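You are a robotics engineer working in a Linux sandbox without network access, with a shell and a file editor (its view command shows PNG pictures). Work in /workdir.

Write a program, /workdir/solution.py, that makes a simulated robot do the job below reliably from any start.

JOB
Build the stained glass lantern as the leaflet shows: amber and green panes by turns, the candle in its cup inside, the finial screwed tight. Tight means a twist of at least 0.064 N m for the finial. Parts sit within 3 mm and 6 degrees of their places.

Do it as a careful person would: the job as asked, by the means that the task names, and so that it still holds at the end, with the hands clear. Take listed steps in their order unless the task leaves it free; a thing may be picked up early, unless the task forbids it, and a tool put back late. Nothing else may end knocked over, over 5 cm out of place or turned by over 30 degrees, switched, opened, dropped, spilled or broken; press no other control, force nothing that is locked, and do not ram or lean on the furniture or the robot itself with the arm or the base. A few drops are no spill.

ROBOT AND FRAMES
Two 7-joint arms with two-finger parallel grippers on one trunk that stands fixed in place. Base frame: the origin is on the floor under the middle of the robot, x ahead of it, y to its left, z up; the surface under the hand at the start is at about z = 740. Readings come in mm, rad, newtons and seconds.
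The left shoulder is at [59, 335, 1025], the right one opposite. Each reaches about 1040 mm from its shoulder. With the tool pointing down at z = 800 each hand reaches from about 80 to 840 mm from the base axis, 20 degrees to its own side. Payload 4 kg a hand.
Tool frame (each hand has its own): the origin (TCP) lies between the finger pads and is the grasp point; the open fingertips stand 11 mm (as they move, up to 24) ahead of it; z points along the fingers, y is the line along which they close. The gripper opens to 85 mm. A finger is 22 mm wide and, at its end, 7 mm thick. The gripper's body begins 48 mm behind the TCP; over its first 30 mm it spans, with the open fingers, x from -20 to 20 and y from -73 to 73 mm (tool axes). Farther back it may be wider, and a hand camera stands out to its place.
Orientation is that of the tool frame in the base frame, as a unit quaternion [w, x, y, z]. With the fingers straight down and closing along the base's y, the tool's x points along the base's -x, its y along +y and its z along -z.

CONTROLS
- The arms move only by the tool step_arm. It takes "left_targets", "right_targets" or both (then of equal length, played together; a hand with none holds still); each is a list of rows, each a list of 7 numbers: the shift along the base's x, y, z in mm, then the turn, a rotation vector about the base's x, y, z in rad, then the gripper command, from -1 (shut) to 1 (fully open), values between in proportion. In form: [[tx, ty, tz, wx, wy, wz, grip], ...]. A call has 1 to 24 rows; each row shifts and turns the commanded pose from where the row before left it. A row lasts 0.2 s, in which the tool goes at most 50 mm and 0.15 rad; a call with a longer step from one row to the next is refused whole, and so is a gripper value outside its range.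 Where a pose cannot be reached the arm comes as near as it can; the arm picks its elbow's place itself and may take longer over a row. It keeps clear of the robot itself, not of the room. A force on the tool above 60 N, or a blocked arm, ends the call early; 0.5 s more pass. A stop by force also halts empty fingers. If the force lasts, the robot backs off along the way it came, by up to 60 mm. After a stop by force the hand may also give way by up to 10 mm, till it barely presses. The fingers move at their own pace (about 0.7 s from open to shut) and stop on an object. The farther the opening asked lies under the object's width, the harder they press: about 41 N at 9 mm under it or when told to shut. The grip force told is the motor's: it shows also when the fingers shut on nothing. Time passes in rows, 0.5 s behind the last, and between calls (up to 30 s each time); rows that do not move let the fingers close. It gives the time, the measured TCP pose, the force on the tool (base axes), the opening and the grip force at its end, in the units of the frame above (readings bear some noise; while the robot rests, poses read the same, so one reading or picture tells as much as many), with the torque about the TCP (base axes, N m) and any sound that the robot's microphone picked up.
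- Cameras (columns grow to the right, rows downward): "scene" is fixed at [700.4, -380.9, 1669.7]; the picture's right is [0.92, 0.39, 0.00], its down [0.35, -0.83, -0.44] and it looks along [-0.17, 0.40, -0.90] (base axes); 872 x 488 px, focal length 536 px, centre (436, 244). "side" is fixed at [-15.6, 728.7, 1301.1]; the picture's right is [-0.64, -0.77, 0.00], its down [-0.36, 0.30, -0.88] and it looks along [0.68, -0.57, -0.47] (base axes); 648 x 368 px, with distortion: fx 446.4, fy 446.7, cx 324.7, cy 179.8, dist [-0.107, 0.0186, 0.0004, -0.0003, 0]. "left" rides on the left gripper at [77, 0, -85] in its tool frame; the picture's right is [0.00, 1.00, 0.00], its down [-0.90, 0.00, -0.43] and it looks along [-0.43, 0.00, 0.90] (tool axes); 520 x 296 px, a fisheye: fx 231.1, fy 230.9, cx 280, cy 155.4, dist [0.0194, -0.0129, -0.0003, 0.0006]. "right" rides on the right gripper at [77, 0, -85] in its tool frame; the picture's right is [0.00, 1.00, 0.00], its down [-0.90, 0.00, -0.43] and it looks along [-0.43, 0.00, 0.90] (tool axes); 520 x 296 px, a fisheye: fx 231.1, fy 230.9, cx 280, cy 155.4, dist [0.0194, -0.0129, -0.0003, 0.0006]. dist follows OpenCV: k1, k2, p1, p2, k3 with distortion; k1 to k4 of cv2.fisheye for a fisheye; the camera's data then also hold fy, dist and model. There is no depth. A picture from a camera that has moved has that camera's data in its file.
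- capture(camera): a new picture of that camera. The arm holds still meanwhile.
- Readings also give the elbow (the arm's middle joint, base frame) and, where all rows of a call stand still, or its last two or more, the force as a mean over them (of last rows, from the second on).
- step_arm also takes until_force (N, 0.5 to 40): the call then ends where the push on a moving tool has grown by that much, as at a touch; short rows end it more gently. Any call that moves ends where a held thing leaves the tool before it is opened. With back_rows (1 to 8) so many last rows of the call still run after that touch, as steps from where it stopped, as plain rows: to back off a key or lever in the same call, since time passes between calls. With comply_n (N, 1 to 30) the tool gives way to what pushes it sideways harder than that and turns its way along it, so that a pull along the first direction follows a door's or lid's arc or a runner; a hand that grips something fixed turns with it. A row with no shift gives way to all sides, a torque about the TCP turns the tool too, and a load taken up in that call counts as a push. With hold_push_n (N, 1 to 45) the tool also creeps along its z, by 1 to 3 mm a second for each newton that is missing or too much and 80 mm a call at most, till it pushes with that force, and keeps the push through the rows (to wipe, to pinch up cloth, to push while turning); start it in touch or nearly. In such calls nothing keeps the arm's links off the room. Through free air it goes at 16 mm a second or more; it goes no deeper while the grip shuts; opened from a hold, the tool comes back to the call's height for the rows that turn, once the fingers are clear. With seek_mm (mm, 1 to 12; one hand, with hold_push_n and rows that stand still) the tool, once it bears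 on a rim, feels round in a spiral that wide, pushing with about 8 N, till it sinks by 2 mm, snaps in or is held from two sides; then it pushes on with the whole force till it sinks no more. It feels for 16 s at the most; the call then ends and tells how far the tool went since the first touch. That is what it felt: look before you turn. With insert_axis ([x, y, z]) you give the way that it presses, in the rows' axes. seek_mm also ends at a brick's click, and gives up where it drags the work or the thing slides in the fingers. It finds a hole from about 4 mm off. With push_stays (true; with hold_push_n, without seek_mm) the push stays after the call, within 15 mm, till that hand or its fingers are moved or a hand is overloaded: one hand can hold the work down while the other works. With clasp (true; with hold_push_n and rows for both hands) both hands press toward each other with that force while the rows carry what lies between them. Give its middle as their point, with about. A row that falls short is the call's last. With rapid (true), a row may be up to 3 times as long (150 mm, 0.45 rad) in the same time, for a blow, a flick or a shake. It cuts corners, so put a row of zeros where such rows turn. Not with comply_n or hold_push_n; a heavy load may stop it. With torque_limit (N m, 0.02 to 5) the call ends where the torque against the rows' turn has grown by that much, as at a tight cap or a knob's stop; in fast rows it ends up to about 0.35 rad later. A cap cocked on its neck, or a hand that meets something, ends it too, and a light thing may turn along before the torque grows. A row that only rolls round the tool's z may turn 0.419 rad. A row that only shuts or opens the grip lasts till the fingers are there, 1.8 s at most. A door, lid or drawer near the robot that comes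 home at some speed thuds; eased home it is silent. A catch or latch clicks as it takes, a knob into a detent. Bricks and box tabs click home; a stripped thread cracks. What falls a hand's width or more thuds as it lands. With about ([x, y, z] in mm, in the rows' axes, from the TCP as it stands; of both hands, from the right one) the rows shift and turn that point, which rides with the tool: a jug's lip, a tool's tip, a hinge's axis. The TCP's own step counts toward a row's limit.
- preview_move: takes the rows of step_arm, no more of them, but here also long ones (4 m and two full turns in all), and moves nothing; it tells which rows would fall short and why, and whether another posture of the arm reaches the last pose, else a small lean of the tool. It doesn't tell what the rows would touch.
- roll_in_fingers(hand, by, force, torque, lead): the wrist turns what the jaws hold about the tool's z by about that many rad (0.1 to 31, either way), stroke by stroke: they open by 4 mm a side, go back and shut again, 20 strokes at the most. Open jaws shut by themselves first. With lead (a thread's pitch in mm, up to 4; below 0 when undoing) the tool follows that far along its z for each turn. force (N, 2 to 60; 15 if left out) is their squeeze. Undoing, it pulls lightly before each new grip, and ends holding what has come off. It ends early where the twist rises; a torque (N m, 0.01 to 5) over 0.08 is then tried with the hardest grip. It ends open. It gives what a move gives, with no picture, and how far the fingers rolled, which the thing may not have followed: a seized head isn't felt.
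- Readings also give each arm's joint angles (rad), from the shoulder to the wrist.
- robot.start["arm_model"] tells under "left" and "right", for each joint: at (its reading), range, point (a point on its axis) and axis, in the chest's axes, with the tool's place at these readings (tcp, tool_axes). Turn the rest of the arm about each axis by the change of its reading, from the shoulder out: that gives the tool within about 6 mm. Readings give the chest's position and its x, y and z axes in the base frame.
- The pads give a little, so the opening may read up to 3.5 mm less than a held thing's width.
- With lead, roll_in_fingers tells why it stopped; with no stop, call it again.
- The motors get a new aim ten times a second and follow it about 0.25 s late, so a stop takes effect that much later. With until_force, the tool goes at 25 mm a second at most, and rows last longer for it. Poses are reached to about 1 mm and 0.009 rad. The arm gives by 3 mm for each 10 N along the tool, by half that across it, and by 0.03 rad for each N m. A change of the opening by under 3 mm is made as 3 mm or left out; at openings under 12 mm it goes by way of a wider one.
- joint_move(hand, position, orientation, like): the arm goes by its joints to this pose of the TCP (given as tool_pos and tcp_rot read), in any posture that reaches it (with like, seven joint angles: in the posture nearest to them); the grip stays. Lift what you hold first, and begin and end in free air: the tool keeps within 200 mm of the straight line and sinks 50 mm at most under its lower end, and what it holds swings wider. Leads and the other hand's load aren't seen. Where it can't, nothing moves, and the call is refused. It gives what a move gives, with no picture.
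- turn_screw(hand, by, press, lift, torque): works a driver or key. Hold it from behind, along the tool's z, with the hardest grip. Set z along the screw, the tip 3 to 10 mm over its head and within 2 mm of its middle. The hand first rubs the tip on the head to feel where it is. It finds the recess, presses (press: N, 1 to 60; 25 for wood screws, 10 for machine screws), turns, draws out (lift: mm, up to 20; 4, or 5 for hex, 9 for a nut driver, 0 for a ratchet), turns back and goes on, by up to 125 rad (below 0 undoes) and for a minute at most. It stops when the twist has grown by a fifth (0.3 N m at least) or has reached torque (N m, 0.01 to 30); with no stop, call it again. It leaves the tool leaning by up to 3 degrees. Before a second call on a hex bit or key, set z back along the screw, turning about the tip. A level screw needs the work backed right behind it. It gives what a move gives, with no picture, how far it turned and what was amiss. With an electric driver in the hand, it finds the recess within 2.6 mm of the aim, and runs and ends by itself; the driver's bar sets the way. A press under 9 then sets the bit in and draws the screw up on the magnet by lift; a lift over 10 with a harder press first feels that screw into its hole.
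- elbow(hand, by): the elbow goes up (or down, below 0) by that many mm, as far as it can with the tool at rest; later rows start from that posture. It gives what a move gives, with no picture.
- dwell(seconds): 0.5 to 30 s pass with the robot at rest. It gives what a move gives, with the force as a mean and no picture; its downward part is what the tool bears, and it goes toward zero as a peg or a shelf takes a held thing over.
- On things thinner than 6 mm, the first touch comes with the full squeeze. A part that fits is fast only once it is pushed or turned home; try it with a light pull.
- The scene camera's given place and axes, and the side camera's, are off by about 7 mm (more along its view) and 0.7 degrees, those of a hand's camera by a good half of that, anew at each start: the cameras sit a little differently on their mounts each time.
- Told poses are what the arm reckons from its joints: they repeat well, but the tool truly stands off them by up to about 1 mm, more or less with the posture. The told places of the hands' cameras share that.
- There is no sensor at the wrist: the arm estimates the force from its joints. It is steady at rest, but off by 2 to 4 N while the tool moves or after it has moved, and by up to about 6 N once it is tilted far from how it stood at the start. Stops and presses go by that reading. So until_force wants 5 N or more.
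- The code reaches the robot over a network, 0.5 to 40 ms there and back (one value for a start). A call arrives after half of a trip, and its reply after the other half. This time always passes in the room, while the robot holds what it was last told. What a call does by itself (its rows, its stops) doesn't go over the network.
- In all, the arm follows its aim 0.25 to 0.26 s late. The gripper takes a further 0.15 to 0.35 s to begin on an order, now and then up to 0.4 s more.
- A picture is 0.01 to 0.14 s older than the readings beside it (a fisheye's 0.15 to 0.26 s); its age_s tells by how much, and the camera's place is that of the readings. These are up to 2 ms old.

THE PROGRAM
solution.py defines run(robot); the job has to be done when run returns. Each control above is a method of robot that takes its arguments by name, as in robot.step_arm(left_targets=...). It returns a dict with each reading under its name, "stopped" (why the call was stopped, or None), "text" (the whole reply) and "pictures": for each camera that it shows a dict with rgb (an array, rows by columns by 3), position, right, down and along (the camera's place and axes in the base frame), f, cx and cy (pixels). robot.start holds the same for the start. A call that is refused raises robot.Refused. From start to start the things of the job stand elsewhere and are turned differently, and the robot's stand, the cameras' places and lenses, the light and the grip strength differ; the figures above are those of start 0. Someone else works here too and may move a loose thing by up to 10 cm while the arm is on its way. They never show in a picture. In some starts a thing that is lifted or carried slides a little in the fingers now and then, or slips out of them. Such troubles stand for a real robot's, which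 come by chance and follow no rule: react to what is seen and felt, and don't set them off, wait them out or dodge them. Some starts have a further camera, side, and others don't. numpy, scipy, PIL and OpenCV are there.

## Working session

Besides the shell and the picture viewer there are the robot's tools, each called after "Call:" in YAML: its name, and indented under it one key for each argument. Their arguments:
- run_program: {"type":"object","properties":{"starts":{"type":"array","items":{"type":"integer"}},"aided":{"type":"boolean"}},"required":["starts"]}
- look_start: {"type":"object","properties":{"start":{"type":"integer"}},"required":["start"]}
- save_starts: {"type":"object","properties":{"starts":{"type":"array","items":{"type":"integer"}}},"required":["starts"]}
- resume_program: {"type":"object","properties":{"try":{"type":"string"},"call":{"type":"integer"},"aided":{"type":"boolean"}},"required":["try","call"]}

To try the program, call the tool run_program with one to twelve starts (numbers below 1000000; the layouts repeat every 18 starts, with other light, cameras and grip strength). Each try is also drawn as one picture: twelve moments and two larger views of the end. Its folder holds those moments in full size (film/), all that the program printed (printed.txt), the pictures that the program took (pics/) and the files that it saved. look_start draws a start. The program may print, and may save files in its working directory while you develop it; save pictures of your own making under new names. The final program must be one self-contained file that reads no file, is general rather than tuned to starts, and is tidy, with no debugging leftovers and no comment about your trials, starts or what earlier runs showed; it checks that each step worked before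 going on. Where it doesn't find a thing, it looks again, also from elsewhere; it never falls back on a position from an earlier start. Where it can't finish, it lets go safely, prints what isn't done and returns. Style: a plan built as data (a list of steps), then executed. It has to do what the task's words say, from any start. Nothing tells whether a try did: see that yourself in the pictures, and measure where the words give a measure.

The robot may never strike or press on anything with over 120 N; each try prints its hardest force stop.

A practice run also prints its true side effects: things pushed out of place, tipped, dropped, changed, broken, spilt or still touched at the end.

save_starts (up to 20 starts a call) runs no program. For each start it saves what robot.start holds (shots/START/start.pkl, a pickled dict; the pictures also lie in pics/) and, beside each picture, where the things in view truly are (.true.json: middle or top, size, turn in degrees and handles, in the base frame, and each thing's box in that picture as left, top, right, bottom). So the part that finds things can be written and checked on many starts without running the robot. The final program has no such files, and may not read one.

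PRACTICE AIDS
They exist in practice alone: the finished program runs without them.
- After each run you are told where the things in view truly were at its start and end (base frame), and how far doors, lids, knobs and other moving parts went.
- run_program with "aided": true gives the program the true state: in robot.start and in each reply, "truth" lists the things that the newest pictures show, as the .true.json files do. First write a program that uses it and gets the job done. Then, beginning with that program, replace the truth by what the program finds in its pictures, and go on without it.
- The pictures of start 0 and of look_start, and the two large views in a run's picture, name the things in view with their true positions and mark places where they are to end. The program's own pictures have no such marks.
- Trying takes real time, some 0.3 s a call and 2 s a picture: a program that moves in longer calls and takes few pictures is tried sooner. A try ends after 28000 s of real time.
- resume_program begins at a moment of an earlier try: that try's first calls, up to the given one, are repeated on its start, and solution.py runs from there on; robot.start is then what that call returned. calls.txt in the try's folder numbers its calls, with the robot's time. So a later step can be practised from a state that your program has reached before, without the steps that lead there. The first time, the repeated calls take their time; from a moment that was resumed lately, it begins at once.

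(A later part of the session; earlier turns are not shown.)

View /workdir/tmp/show.png

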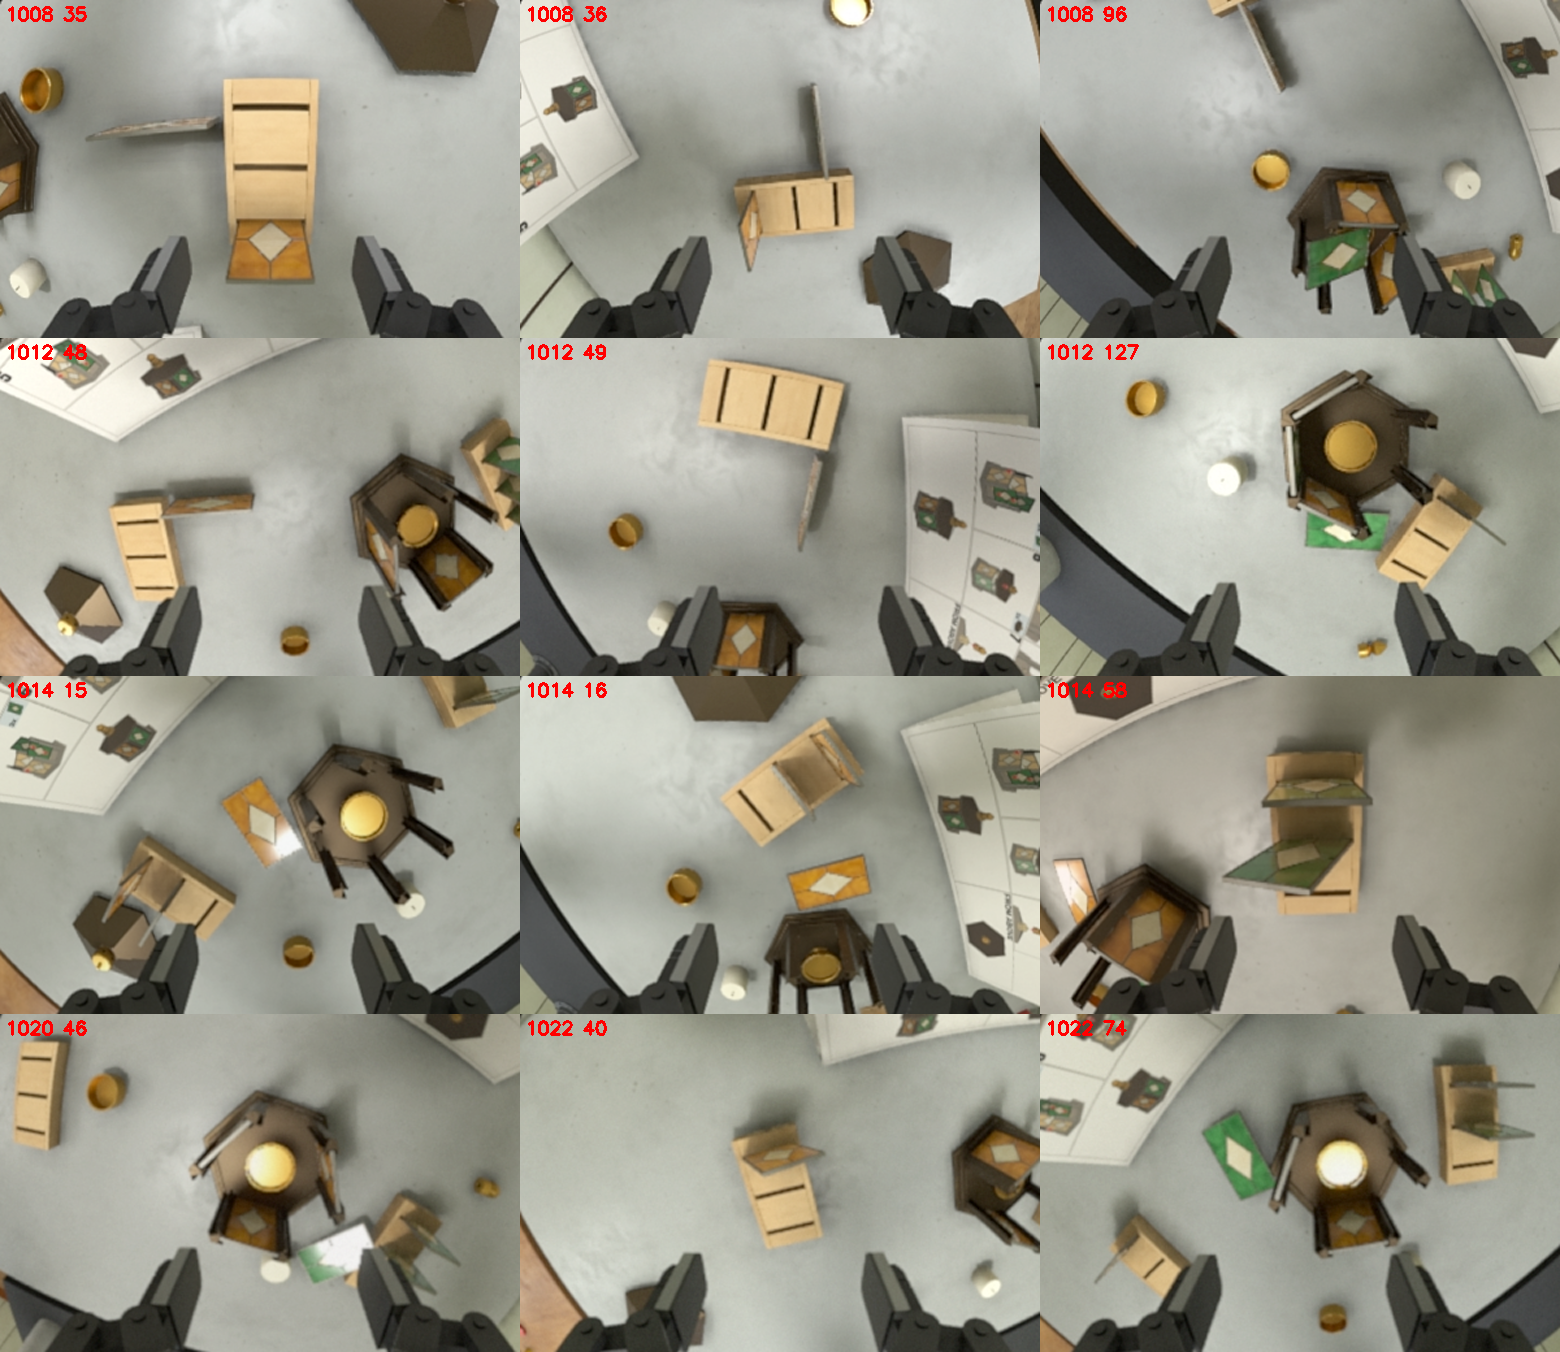

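```bash
cd /workdir && f(){ sed -n "/^\[$2\]/,/^\[$3\]/p" runs/031_start$1/notes.txt | grep -v "fit frame\|elbow\|in_seat FAIL\|in_slot FAIL\|== recover\|look_from" | cut -c1-170; echo ----; }; f 1020 47 54; f 1022 75 82; f 1014 56 63; f 1022 38 42;  f 1014 43 51
```

```text
   fit green on_table FAIL [0.61, 0.26, 0.37, 0.4, 0.6, 0.34, 0.26, 0.14, 0.22, 0.29, 0.2, 0.27, 0.37, 0.26, 0.22] moved [0.0, 0.0, 0.0] err [39.8, 102.3, 31.0] tilt 79/0
   fit green anyhow OK [0.27, 0.78, 0.83, 0.58] moved [0.0, -134.4, 26.1] err [1.5, -0.9, -0.6] tilt 79/98.9
== fit_pane green 1 t 352.9
[48] t=370 call=294 left grasp<take<take<turn_up w=72.0 [472.8, -124.1, 908.7]
   fit green on_table OK [0.81] moved [-1.3, 1.3, -0.0] err [-0.4, -0.4, -0.6] tilt 79/81.1
[49] t=372 call=297 left grasp<take<take<turn_up w=72.0 [470.6, -124.3, 822.3]
   fit green on_table OK [0.8] moved [-1.4, -0.6, -0.0] err [-1.0, -0.0, -0.6] tilt 79/81.1
SETBACK the fingers missed the green pane
== fit_pane green 1 t 382.8
[50] t=387 call=310 left grasp<take<take<turn_up w=72.0 [454.6, -113.5, 907.0]
   fit green on_table OK [0.74] moved [2.2, 3.9, 0.0] err [-0.1, -0.5, 1.4] tilt 82/81.1
[51] t=390 call=313 left grasp<take<take<turn_up w=72.0 [457.7, -105.5, 813.6]
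   fit green on_table OK [0.8] moved [-1.1, -1.5, -0.0] err [-0.4, -0.7, 1.4] tilt 82/81.1
SETBACK the fingers met something at the green pane
== put_down t 396.2
== fit_pane green 1 t 396.2
[52] t=400 call=325 left grasp<take<take<turn_up w=72.0 [457.1, -106.8, 907.1]
   fit green on_table OK [0.76] moved [0.3, 0.7, 0.0] err [-0.3, -0.3, 1.4] tilt 82/81.1
[53] t=402 call=328 left grasp<take<take<turn_up w=72.0 [458.0, -105.9, 812.9]
   fit green on_table OK [0.8] moved [0.1, -0.4, -0.0] err [-0.2, -0.7, 1.4] tilt 82/81.1
SETBACK the fingers met something at the green pane
== fit_pane green 1 t 407.9
[54] t=411 call=339 left grasp<take<take<turn_up w=72.0 [458.0, -106.4, 907.0]
----
   fit green on_table OK [0.86, 0.87, 0.86, 0.21, 0.22, 0.17, 0.37, 0.15, 0.18, 0.41, 0.22, 0.19, 0.23, 0.12, 0.21] moved [30.3, 42.2, 2.0] err [0.3, 0.4, -5.0] tilt 90/9
   fit green anyhow OK [0.92, 0.92, 0.91, 0.91] moved [-0.2, 0.4, 4.5] err [0.1, 0.8, -0.7] tilt 90/90.2
== fit_pane green 1 t 619.0
[76] t=629 call=411 left grasp<take<take<turn_up w=72.0 [665.8, 98.2, 906.7]
   fit green on_table OK [0.87] moved [-0.6, 0.6, -0.0] err [-0.7, 0.7, -0.7] tilt 90/90.2
[77] t=631 call=414 left grasp<take<take<turn_up w=72.0 [664.5, 98.0, 810.7]
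   fit green on_table OK [0.82] moved [0.7, -1.9, 0.0] err [0.3, -0.2, -0.7] tilt 90/90.2
SETBACK the fingers missed the green pane
== fit_pane green 1 t 641.8
[78] t=645 call=428 left grasp<take<take<turn_up w=72.8 [666.5, 96.7, 906.4]
   fit green on_table OK [0.86] moved [-1.7, -0.0, -0.0] err [-1.0, 0.3, -0.7] tilt 90/90.2
[79] t=648 call=431 left grasp<take<take<turn_up w=72.8 [661.5, 89.8, 810.9]
   fit green on_table OK [0.82] moved [-0.2, -1.9, 0.0] err [-0.7, -0.5, -0.7] tilt 90/90.2
SETBACK the fingers missed the green pane
== put_down t 656.8
== fit_pane green 1 t 656.8
[80] t=660 call=443 left grasp<take<take<turn_up w=72.0 [663.3, 90.0, 906.1]
   fit green on_table OK [0.89] moved [0.2, 7.4, 0.0] err [0.0, -0.3, -0.7] tilt 90/90.2
[81] t=662 call=446 left grasp<take<take<turn_up w=72.0 [655.5, 82.8, 810.4]
   fit green on_table OK [0.82] moved [0.2, -0.2, 0.0] err [0.2, -0.4, -0.7] tilt 90/90.2
SETBACK the fingers met something at the green pane
== fit_pane green 1 t 666.9
SETBACK no hand can get at the green pane
== put_down t 669.5
== fit_pane green 3 t 669.5
[82] t=677 call=459 right grasp<take<pick<fit_pane w=72.0 [498.8, -134.1, 904.8]
----
[56] t=421 call=359 right views_of<find<track_down<recover w=68.0 [655.8, -207.5, 1004.2]
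   fit green in_slot OK [0.46, 0.51, 0.46] moved [1.3, 4.2, 0.1] err [-2.5, -10.1, -7.0] tilt 21/2.0
== fit_pane green 3 t 421.3
[57] t=424 call=364 right grasp<take<take<pick w=72.0 [655.6, -203.1, 905.3]
   fit rack on_table OK [0.94] moved [0.0, -0.1, 0.0] err [-0.0, -0.4, -0.0] tilt 0/0.0
[58] t=425 call=366 right views_of<find<track_down<locate w=72.0 [655.5, -203.1, 905.3]
   fit green in_slot OK [0.39, 0.39, 0.55] moved [-0.9, -1.7, -0.0] err [-2.3, -12.2, -7.1] tilt 21/3.3
SETBACK the green pane was not seen where it was expected
== fit_pane green 3 t 431.2
[60] t=436 call=380 right grasp<take<take<pick w=72.0 [656.9, -206.3, 905.5]
   fit rack on_table OK [0.88] moved [0.1, -0.0, 0.0] err [0.0, -0.4, -0.0] tilt 0/0.0
[61] t=437 call=382 right views_of<find<track_down<locate w=72.0 [656.9, -206.3, 905.4]
   fit green in_slot OK [0.38, 0.35, 0.37] moved [0.4, 1.6, -0.0] err [-3.5, -10.3, -7.1] tilt 21/1.4
SETBACK the green pane was not seen where it was expected
== put_down t 442.5
== fit_pane green 3 t 442.5
[63] t=447 call=394 right grasp<take<take<pick w=72.0 [654.2, -202.9, 904.6]
----
[38] t=297 call=231 left views_of<find<track_down<recover w=68.0 [684.9, 303.9, 928.6]
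   fit amber in_slot OK [0.48, 0.37, 0.45] moved [-0.0, -5.5, -0.1] err [0.3, 7.5, -7.3] tilt 20/2.2
== fit_pane amber 4 t 310.9
[42] t=315 call=246 left grasp<take<take<pick w=72.0 [683.2, 297.1, 904.3]
----
[43] t=318 call=271 left grasp<take<take<turn_up w=56.4 [367.6, -100.7, 759.8]
   fit green on_table OK [0.81] moved [0.5, -0.8, -0.0] err [-0.7, 0.1, -0.0] tilt 90/90.0
   >> step_arm 329.9 move<travel<turn_up<pick ['heard: thud']
SETBACK something slipped out of the left hand
[44] t=334 call=281 left views_of<find<track_down<recover w=68.0 [449.7, 1.9, 1018.4]
   fit green on_table OK [0.91, 0.45, 0.44, 0.25, 0.38, 0.26, 0.41, 0.25, 0.16, 0.31, 0.15, 0.31, 0.21, 0.29, 0.19] moved [3.0, 74.5, 2.0] err [-1.7, -0.3, -0.0] tilt 90/
   fit green anyhow FAIL [0.93, 0.91, 0.93, 0.93] moved [0.0, 0.0, 0.0] err [-1.7, -0.3, -0.0] tilt 90/90.0
== fit_pane green 1 t 354.3
[48] t=362 call=297 left grasp<take<take<turn_up w=72.0 [448.8, 45.5, 904.0]
   fit green on_table OK [0.82] moved [1.1, 1.1, -0.0] err [-1.2, 0.9, 0.0] tilt 90/90.0
[49] t=364 call=300 left grasp<take<take<turn_up w=72.0 [449.9, 47.0, 804.2]
   fit green on_table OK [0.82] moved [0.7, -0.3, -0.0] err [-0.9, 0.7, 0.0] tilt 90/90.0
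SETBACK the fingers met something at the green pane
== put_down t 369.5
== fit_pane green 1 t 369.5
[50] t=373 call=310 left grasp<take<take<turn_up w=72.0 [450.2, 45.9, 904.1]
   fit green on_table OK [0.8] moved [-0.5, 0.4, -0.0] err [-1.0, 1.0, 0.0] tilt 90/90.0
[51] t=375 call=313 left grasp<take<take<turn_up w=72.0 [449.7, 47.5, 803.9]
----
```

```bash
cd /workdir && cat build.sh && wc -l src/* dev/* && cat src/10_geometry.py src/15_things.py
```

```text
#!/bin/bash
# build.sh [hook files...]: concatenates the sources into solution.py
cd /workdir && cat src/[0-9]*.py "$@" > solution.py && python -m py_compile solution.py && python -m pyflakes solution.py 2>/dev/null; wc -l solution.py
    77 src/10_geometry.py
   184 src/15_things.py
   179 src/20_arm.py
   344 src/30_vision.py
   233 src/40_bench.py
   525 src/50_job.py
   377 dev/base_job.py
    56 dev/base_things.py
     7 dev/calib.py
     5 dev/data.py
    37 dev/drop.py
    38 dev/explore1.py
    46 dev/explore2.py
    35 dev/explore3.py
    37 dev/explore4.py
    20 dev/explore5.py
    35 dev/explore6.py
    27 dev/explore7.py
    26 dev/explore8.py
     9 dev/explore9.py
    28 dev/geo.py
    66 dev/hook.py
    36 dev/kin0.py
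    28 dev/layouts.py
    45 dev/lib0.py
    73 dev/lib1.py
    21 dev/ortho.py
    23 dev/ortho2.py
    19 dev/palette.py
    34 dev/panefit.py
    14 dev/plan_view.py
    41 dev/replay.py
   115 dev/shapefit.py
    10 dev/sheet.py
    43 dev/sift_ba.py
    52 dev/vis.py
  2945 total
"""Builds the stained glass lantern: cup, candle, six panes, roof and finial.

Lengths are in mm and angles in degrees unless a name says otherwise. A pose is a 4 x 4 matrix in
the base frame. Each thing has its origin in the middle of its foot, with z along its axis.
"""
import heapq
import itertools

import cv2
import numpy as np
from numpy.linalg import inv, norm
from scipy import ndimage
from scipy.spatial import ConvexHull
from scipy.spatial.transform import Rotation


class Setback(Exception):
    """A step did not work out; it may be tried again."""


# ------------------------------------------------------------------------------------- geometry

def shift(x=0.0, y=0.0, z=0.0):
    pose = np.eye(4)
    pose[:3, 3] = x, y, z
    return pose


def twist(six):
    """The pose that shifts by six[:3] and turns by the rotation vector six[3:] (rad)."""
    pose = shift(*six[:3])
    pose[:3, :3] = cv2.Rodrigues(np.array(six[3:], float))[0]
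    return pose


def turn_x(angle):
    return twist([0, 0, 0, np.radians(angle), 0, 0])


def turn_y(angle):
    return twist([0, 0, 0, 0, np.radians(angle), 0])


def turn_z(angle):
    return twist([0, 0, 0, 0, 0, np.radians(angle)])


def place(pose):
    return pose[:3, 3]


def apply(pose, points):
    return np.asarray(points, float) @ pose[:3, :3].T + pose[:3, 3]


def rotation_vector(pose):
    return Rotation.from_matrix(pose[:3, :3]).as_rotvec()


def bearing(vector):
    return np.degrees(np.arctan2(vector[1], vector[0]))


def wrap(angle, period=360.0):
    return (angle + period / 2) % period - period / 2


def at_height(pose, z):
    return shift(z=z - pose[2, 3]) @ pose


DOWN = turn_y(180)


def pointing_down(x, y, z, yaw):
    """A tool pose with the fingers down; the camera then stands out towards yaw + 180."""
    return shift(x, y, z) @ turn_z(yaw) @ DOWN


# --------------------------------------------------------------------------------------- things

TABLE_Z = 740.0

# The colour of each material as the logarithms of brightness, red/green and blue/green, all relative
# to the table near by: their means, spreads and correlations. "dark" is the frame and the roof,
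# "pale" the candle's top and the panes' diamonds, "other" the fingers and the panes' rims.
PALETTE = {
    "table": ((0.0, 0.0, 0.0), (0.08, 0.011, 0.023), (0.0, 0.1, 0.1)),
    "dark": ((-1.18, 0.19, -0.29), (0.4, 0.042, 0.093), (-0.4, 0.6, -0.7)),
    "brass": ((-0.55, 0.31, -0.87), (0.38, 0.094, 0.28), (-0.65, 0.55, -0.85)),
    "wood": ((-0.25, 0.22, -0.35), (0.29, 0.026, 0.05), (-0.3, 0.5, -0.5)),
    "amber": ((-0.66, 0.4, -0.79), (0.33, 0.07, 0.34), (-0.2, 0.3, -0.8)),
    "green": ((-0.83, -0.32, -0.45), (0.3, 0.22, 0.15), (0.1, 0.6, 0.3)),
    "pale": ((0.08, 0.06, -0.12), (0.33, 0.042, 0.087), (-0.7, 0.75, -0.85)),
    "wax": ((-0.11, 0.04, -0.11), (0.28, 0.015, 0.05), (-0.1, 0.6, -0.3)),
    "other": ((-1.1, 0.01, -0.05), (0.5, 0.029, 0.06), (0.1, 0.3, -0.2)),
}
MATERIALS = list(PALETTE)
TABLE, OTHER = MATERIALS.index("table"), MATERIALS.index("other")


class Solid:
    """A convex body of one material."""

    def __init__(self, material, points):
        hull = ConvexHull(points)
        self.material = MATERIALS.index(material)
        self.points = hull.points[hull.vertices]
        self.planes = np.unique(hull.equations.round(5), axis=0)
        self.middle = self.points.mean(0)
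        self.size = norm(self.points - self.middle, axis=1).max()

    def distance(self, origin, rays):
        """How far each ray goes until it meets the solid; infinite where it misses."""
        result = np.full(len(rays), np.inf)
        offset = self.middle - origin
        close = offset @ offset - (rays @ offset) ** 2 < self.size ** 2
        if close.any():
            slope = rays[close] @ self.planes[:, :3].T + 1e-12
            cut = -(self.planes[:, :3] @ origin + self.planes[:, 3]) / slope
            enter, leave = np.where(slope < 0, cut, 0).max(1), np.where(slope > 0, cut, np.inf).min(1)
            result[close] = np.where(enter < leave, enter, np.inf)
        return result


def rings(corners, *profile):
    """The corners of regular polygons, each given as (radius, z)."""
    angles = np.linspace(0, 2 * np.pi, corners, endpoint=False)
    return np.array([[r * np.cos(a), r * np.sin(a), z] for r, z in profile for a in angles])


def box(xs, ys, zs):
    return np.array(list(itertools.product(xs, ys, zs)), float)


def span(half):
    return -half, half


def frame_solids():
    wing = apply(turn_z(30), box((51, 61), (-24.4,), (14, 114.5)))
    post = np.vstack([wing, wing * [1, -1, 1], box((70.5,), (0,), (14, 114.5))])
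    return [Solid("dark", rings(6, (82, 0), (83, 7), (72, 16))),
            Solid("brass", rings(24, (27, 37), (27, 40))),
            *(Solid("dark", apply(turn_z(angle), post)) for angle in range(0, 360, 60))]


def pane_solids(colour):
    glass = box(span(0.02), span(27.6), (0.9, 99.3))
    diamond = np.vstack([box(span(0.02), span(16), (50.9,)), box(span(0.02), (0,), (22.2, 79.6))])
    return [Solid("other", box(span(1.9), span(27.5), (1, 100))),
            *(Solid(colour, glass + [x, 0, 0]) for x in span(2)),
            *(Solid("pale", diamond + [x, 0, 0]) for x in span(2.1))]


def hand_solids(width):
    tip, half = fingertip(width), width / 2
    pad = np.vstack([box(span(9.7), (half - 0.5, half + 6.5), (tip - 1.2, tip - 38)),
                     box(span(5), (half + 15,), (tip - 9.5, tip - 38))])
    links = np.vstack([box(span(19), (half - 2, half + 26), (tip - 38,)),
                       box(span(20), (5, half + 40), (-55,))])
    return [Solid("other", part * [1, side, 1]) for part in (pad, links) for side in (1, -1)]


SHAPES = {
    "frame": frame_solids(),
    "cup": [Solid("brass", rings(24, (22.4, 0), (22.2, 23.8)))],
    "candle": [Solid("wax", rings(24, (18.6, 0), (18.6, 41.5))),
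               Solid("pale", rings(24, (18.62, 41.4), (18.62, 41.6))),
               Solid("other", rings(6, (0.9, 41.6), (0.9, 49)))],
    "amber": pane_solids("amber"),
    "green": pane_solids("green"),
    "rack": [Solid("wood", box(span(70), span(36), (0, 27.5)))],
    "roof": [Solid("dark", rings(6, (78.5, 0), (82.2, 10.5), (18.5, 44.5))),
             Solid("brass", rings(24, (16.1, 44), (16.1, 63))),
             Solid("brass", rings(8, (3, 63), (3, 76)))],
    "finial": [Solid("brass", rings(16, (11.8, 0), (11.8, 14))),
               Solid("brass", rings(8, (6, 14), (6, 20))),
               Solid("brass", rings(16, (6, 19), (12.3, 25.5), (11.2, 32.5), (1.5, 46)))],
}
PANES = ("amber", "green")
UPRIGHT = np.eye(4)
SLOTS = [shift(x, 0, 8) for x in (-48, 0, 48)]      # the seats of the panes in a rack
LYING = {       # a thing on its side, with its middle over the origin and its foot towards x
    kind: shift(z=height) @ turn_y(-90) @ shift(z=-length / 2)
    for kind, height, length in (("cup", 22.4, 24), ("candle", 18.6, 49), ("finial", 12.1, 46),
                                 ("amber", 2, 100), ("green", 2, 100))
}
ON_EDGE = shift(z=28) @ turn_x(90) @ shift(z=-50)       # a pane on its long edge
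SYMMETRY = {"frame": 60, "roof": 60, "rack": 180}


def rests(kind):
    """The ways in which a thing may rest on the table."""
    return [UPRIGHT] if kind in SYMMETRY else [UPRIGHT, LYING[kind]] + [ON_EDGE] * (kind in PANES)


def rests_all_round(kind):
    """The poses in which a thing may rest on the table, around the origin."""
    if kind in SYMMETRY or kind in PANES:
        return [turn_z(angle) @ rest for rest in rests(kind) for angle in range(0, SYMMETRY.get(kind, 180), 10)]
    return [UPRIGHT] + [turn_z(angle) @ LYING[kind] for angle in range(0, 360, 15)]


def same_pane(pose):
    """The four poses in which a pane fills the same space."""
    return [pose @ end @ face for end in (UPRIGHT, shift(z=100) @ turn_x(180)) for face in (UPRIGHT, turn_z(180))]


class Thing:
    """A thing rides on its carrier, which is another thing, an arm or None for the table."""

    def __init__(self, kind, seat=None, carrier=None, solids=None):
        self.kind, self.seat, self.carrier = kind, seat, carrier
        self.solids = solids or SHAPES[kind]
        self.corners = np.vstack([solid.points for solid in self.solids])
        self.materials = list({solid.material for solid in self.solids})
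        self.doubt = 0.0        # by how much better than usual a picture must confirm it

    @property
    def pose(self):
        return self.seat if self.carrier is None else self.carrier.pose @ self.seat

    @pose.setter
    def pose(self, pose):
        self.seat = pose if self.carrier is None else inv(self.carrier.pose) @ pose

    def hand_over(self, carrier):
        pose, self.carrier = self.pose, carrier
        self.pose = pose

    def rides_on(self, other):
        return self.carrier is other or isinstance(self.carrier, Thing) and self.carrier.rides_on(other)

    @property
    def middle(self):
        return apply(self.pose, [0, 0, self.corners[:, 2].max() / 2])

    @property
    def rest(self):
        """The way of resting that is nearest to how it stands, or to how it hangs under a hand that points down."""
        up = -self.seat[2, :3] if isinstance(self.carrier, Arm) else self.pose[2, :3]
        return max(rests(self.kind), key=lambda rest: rest[2, :3] @ up)

    @property
    def name(self):
        return self.kind + " pane" * (self.kind in PANES)


def cast(origin, rays, things):
    """The solid that each ray meets first (or None), its material and its distance."""
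    solids = np.full(len(rays), None)
    materials, least = np.full(len(rays), TABLE), np.full(len(rays), np.inf)
    for thing in things:
        pose = thing.pose
        start, directions = (origin - place(pose)) @ pose[:3, :3], rays @ pose[:3, :3]
        for solid in thing.solids:
            distance = solid.distance(start, directions)
            nearer = distance < least
            solids[nearer], materials[nearer], least[nearer] = solid, solid.material, distance[nearer]
    return solids, materials, least
```

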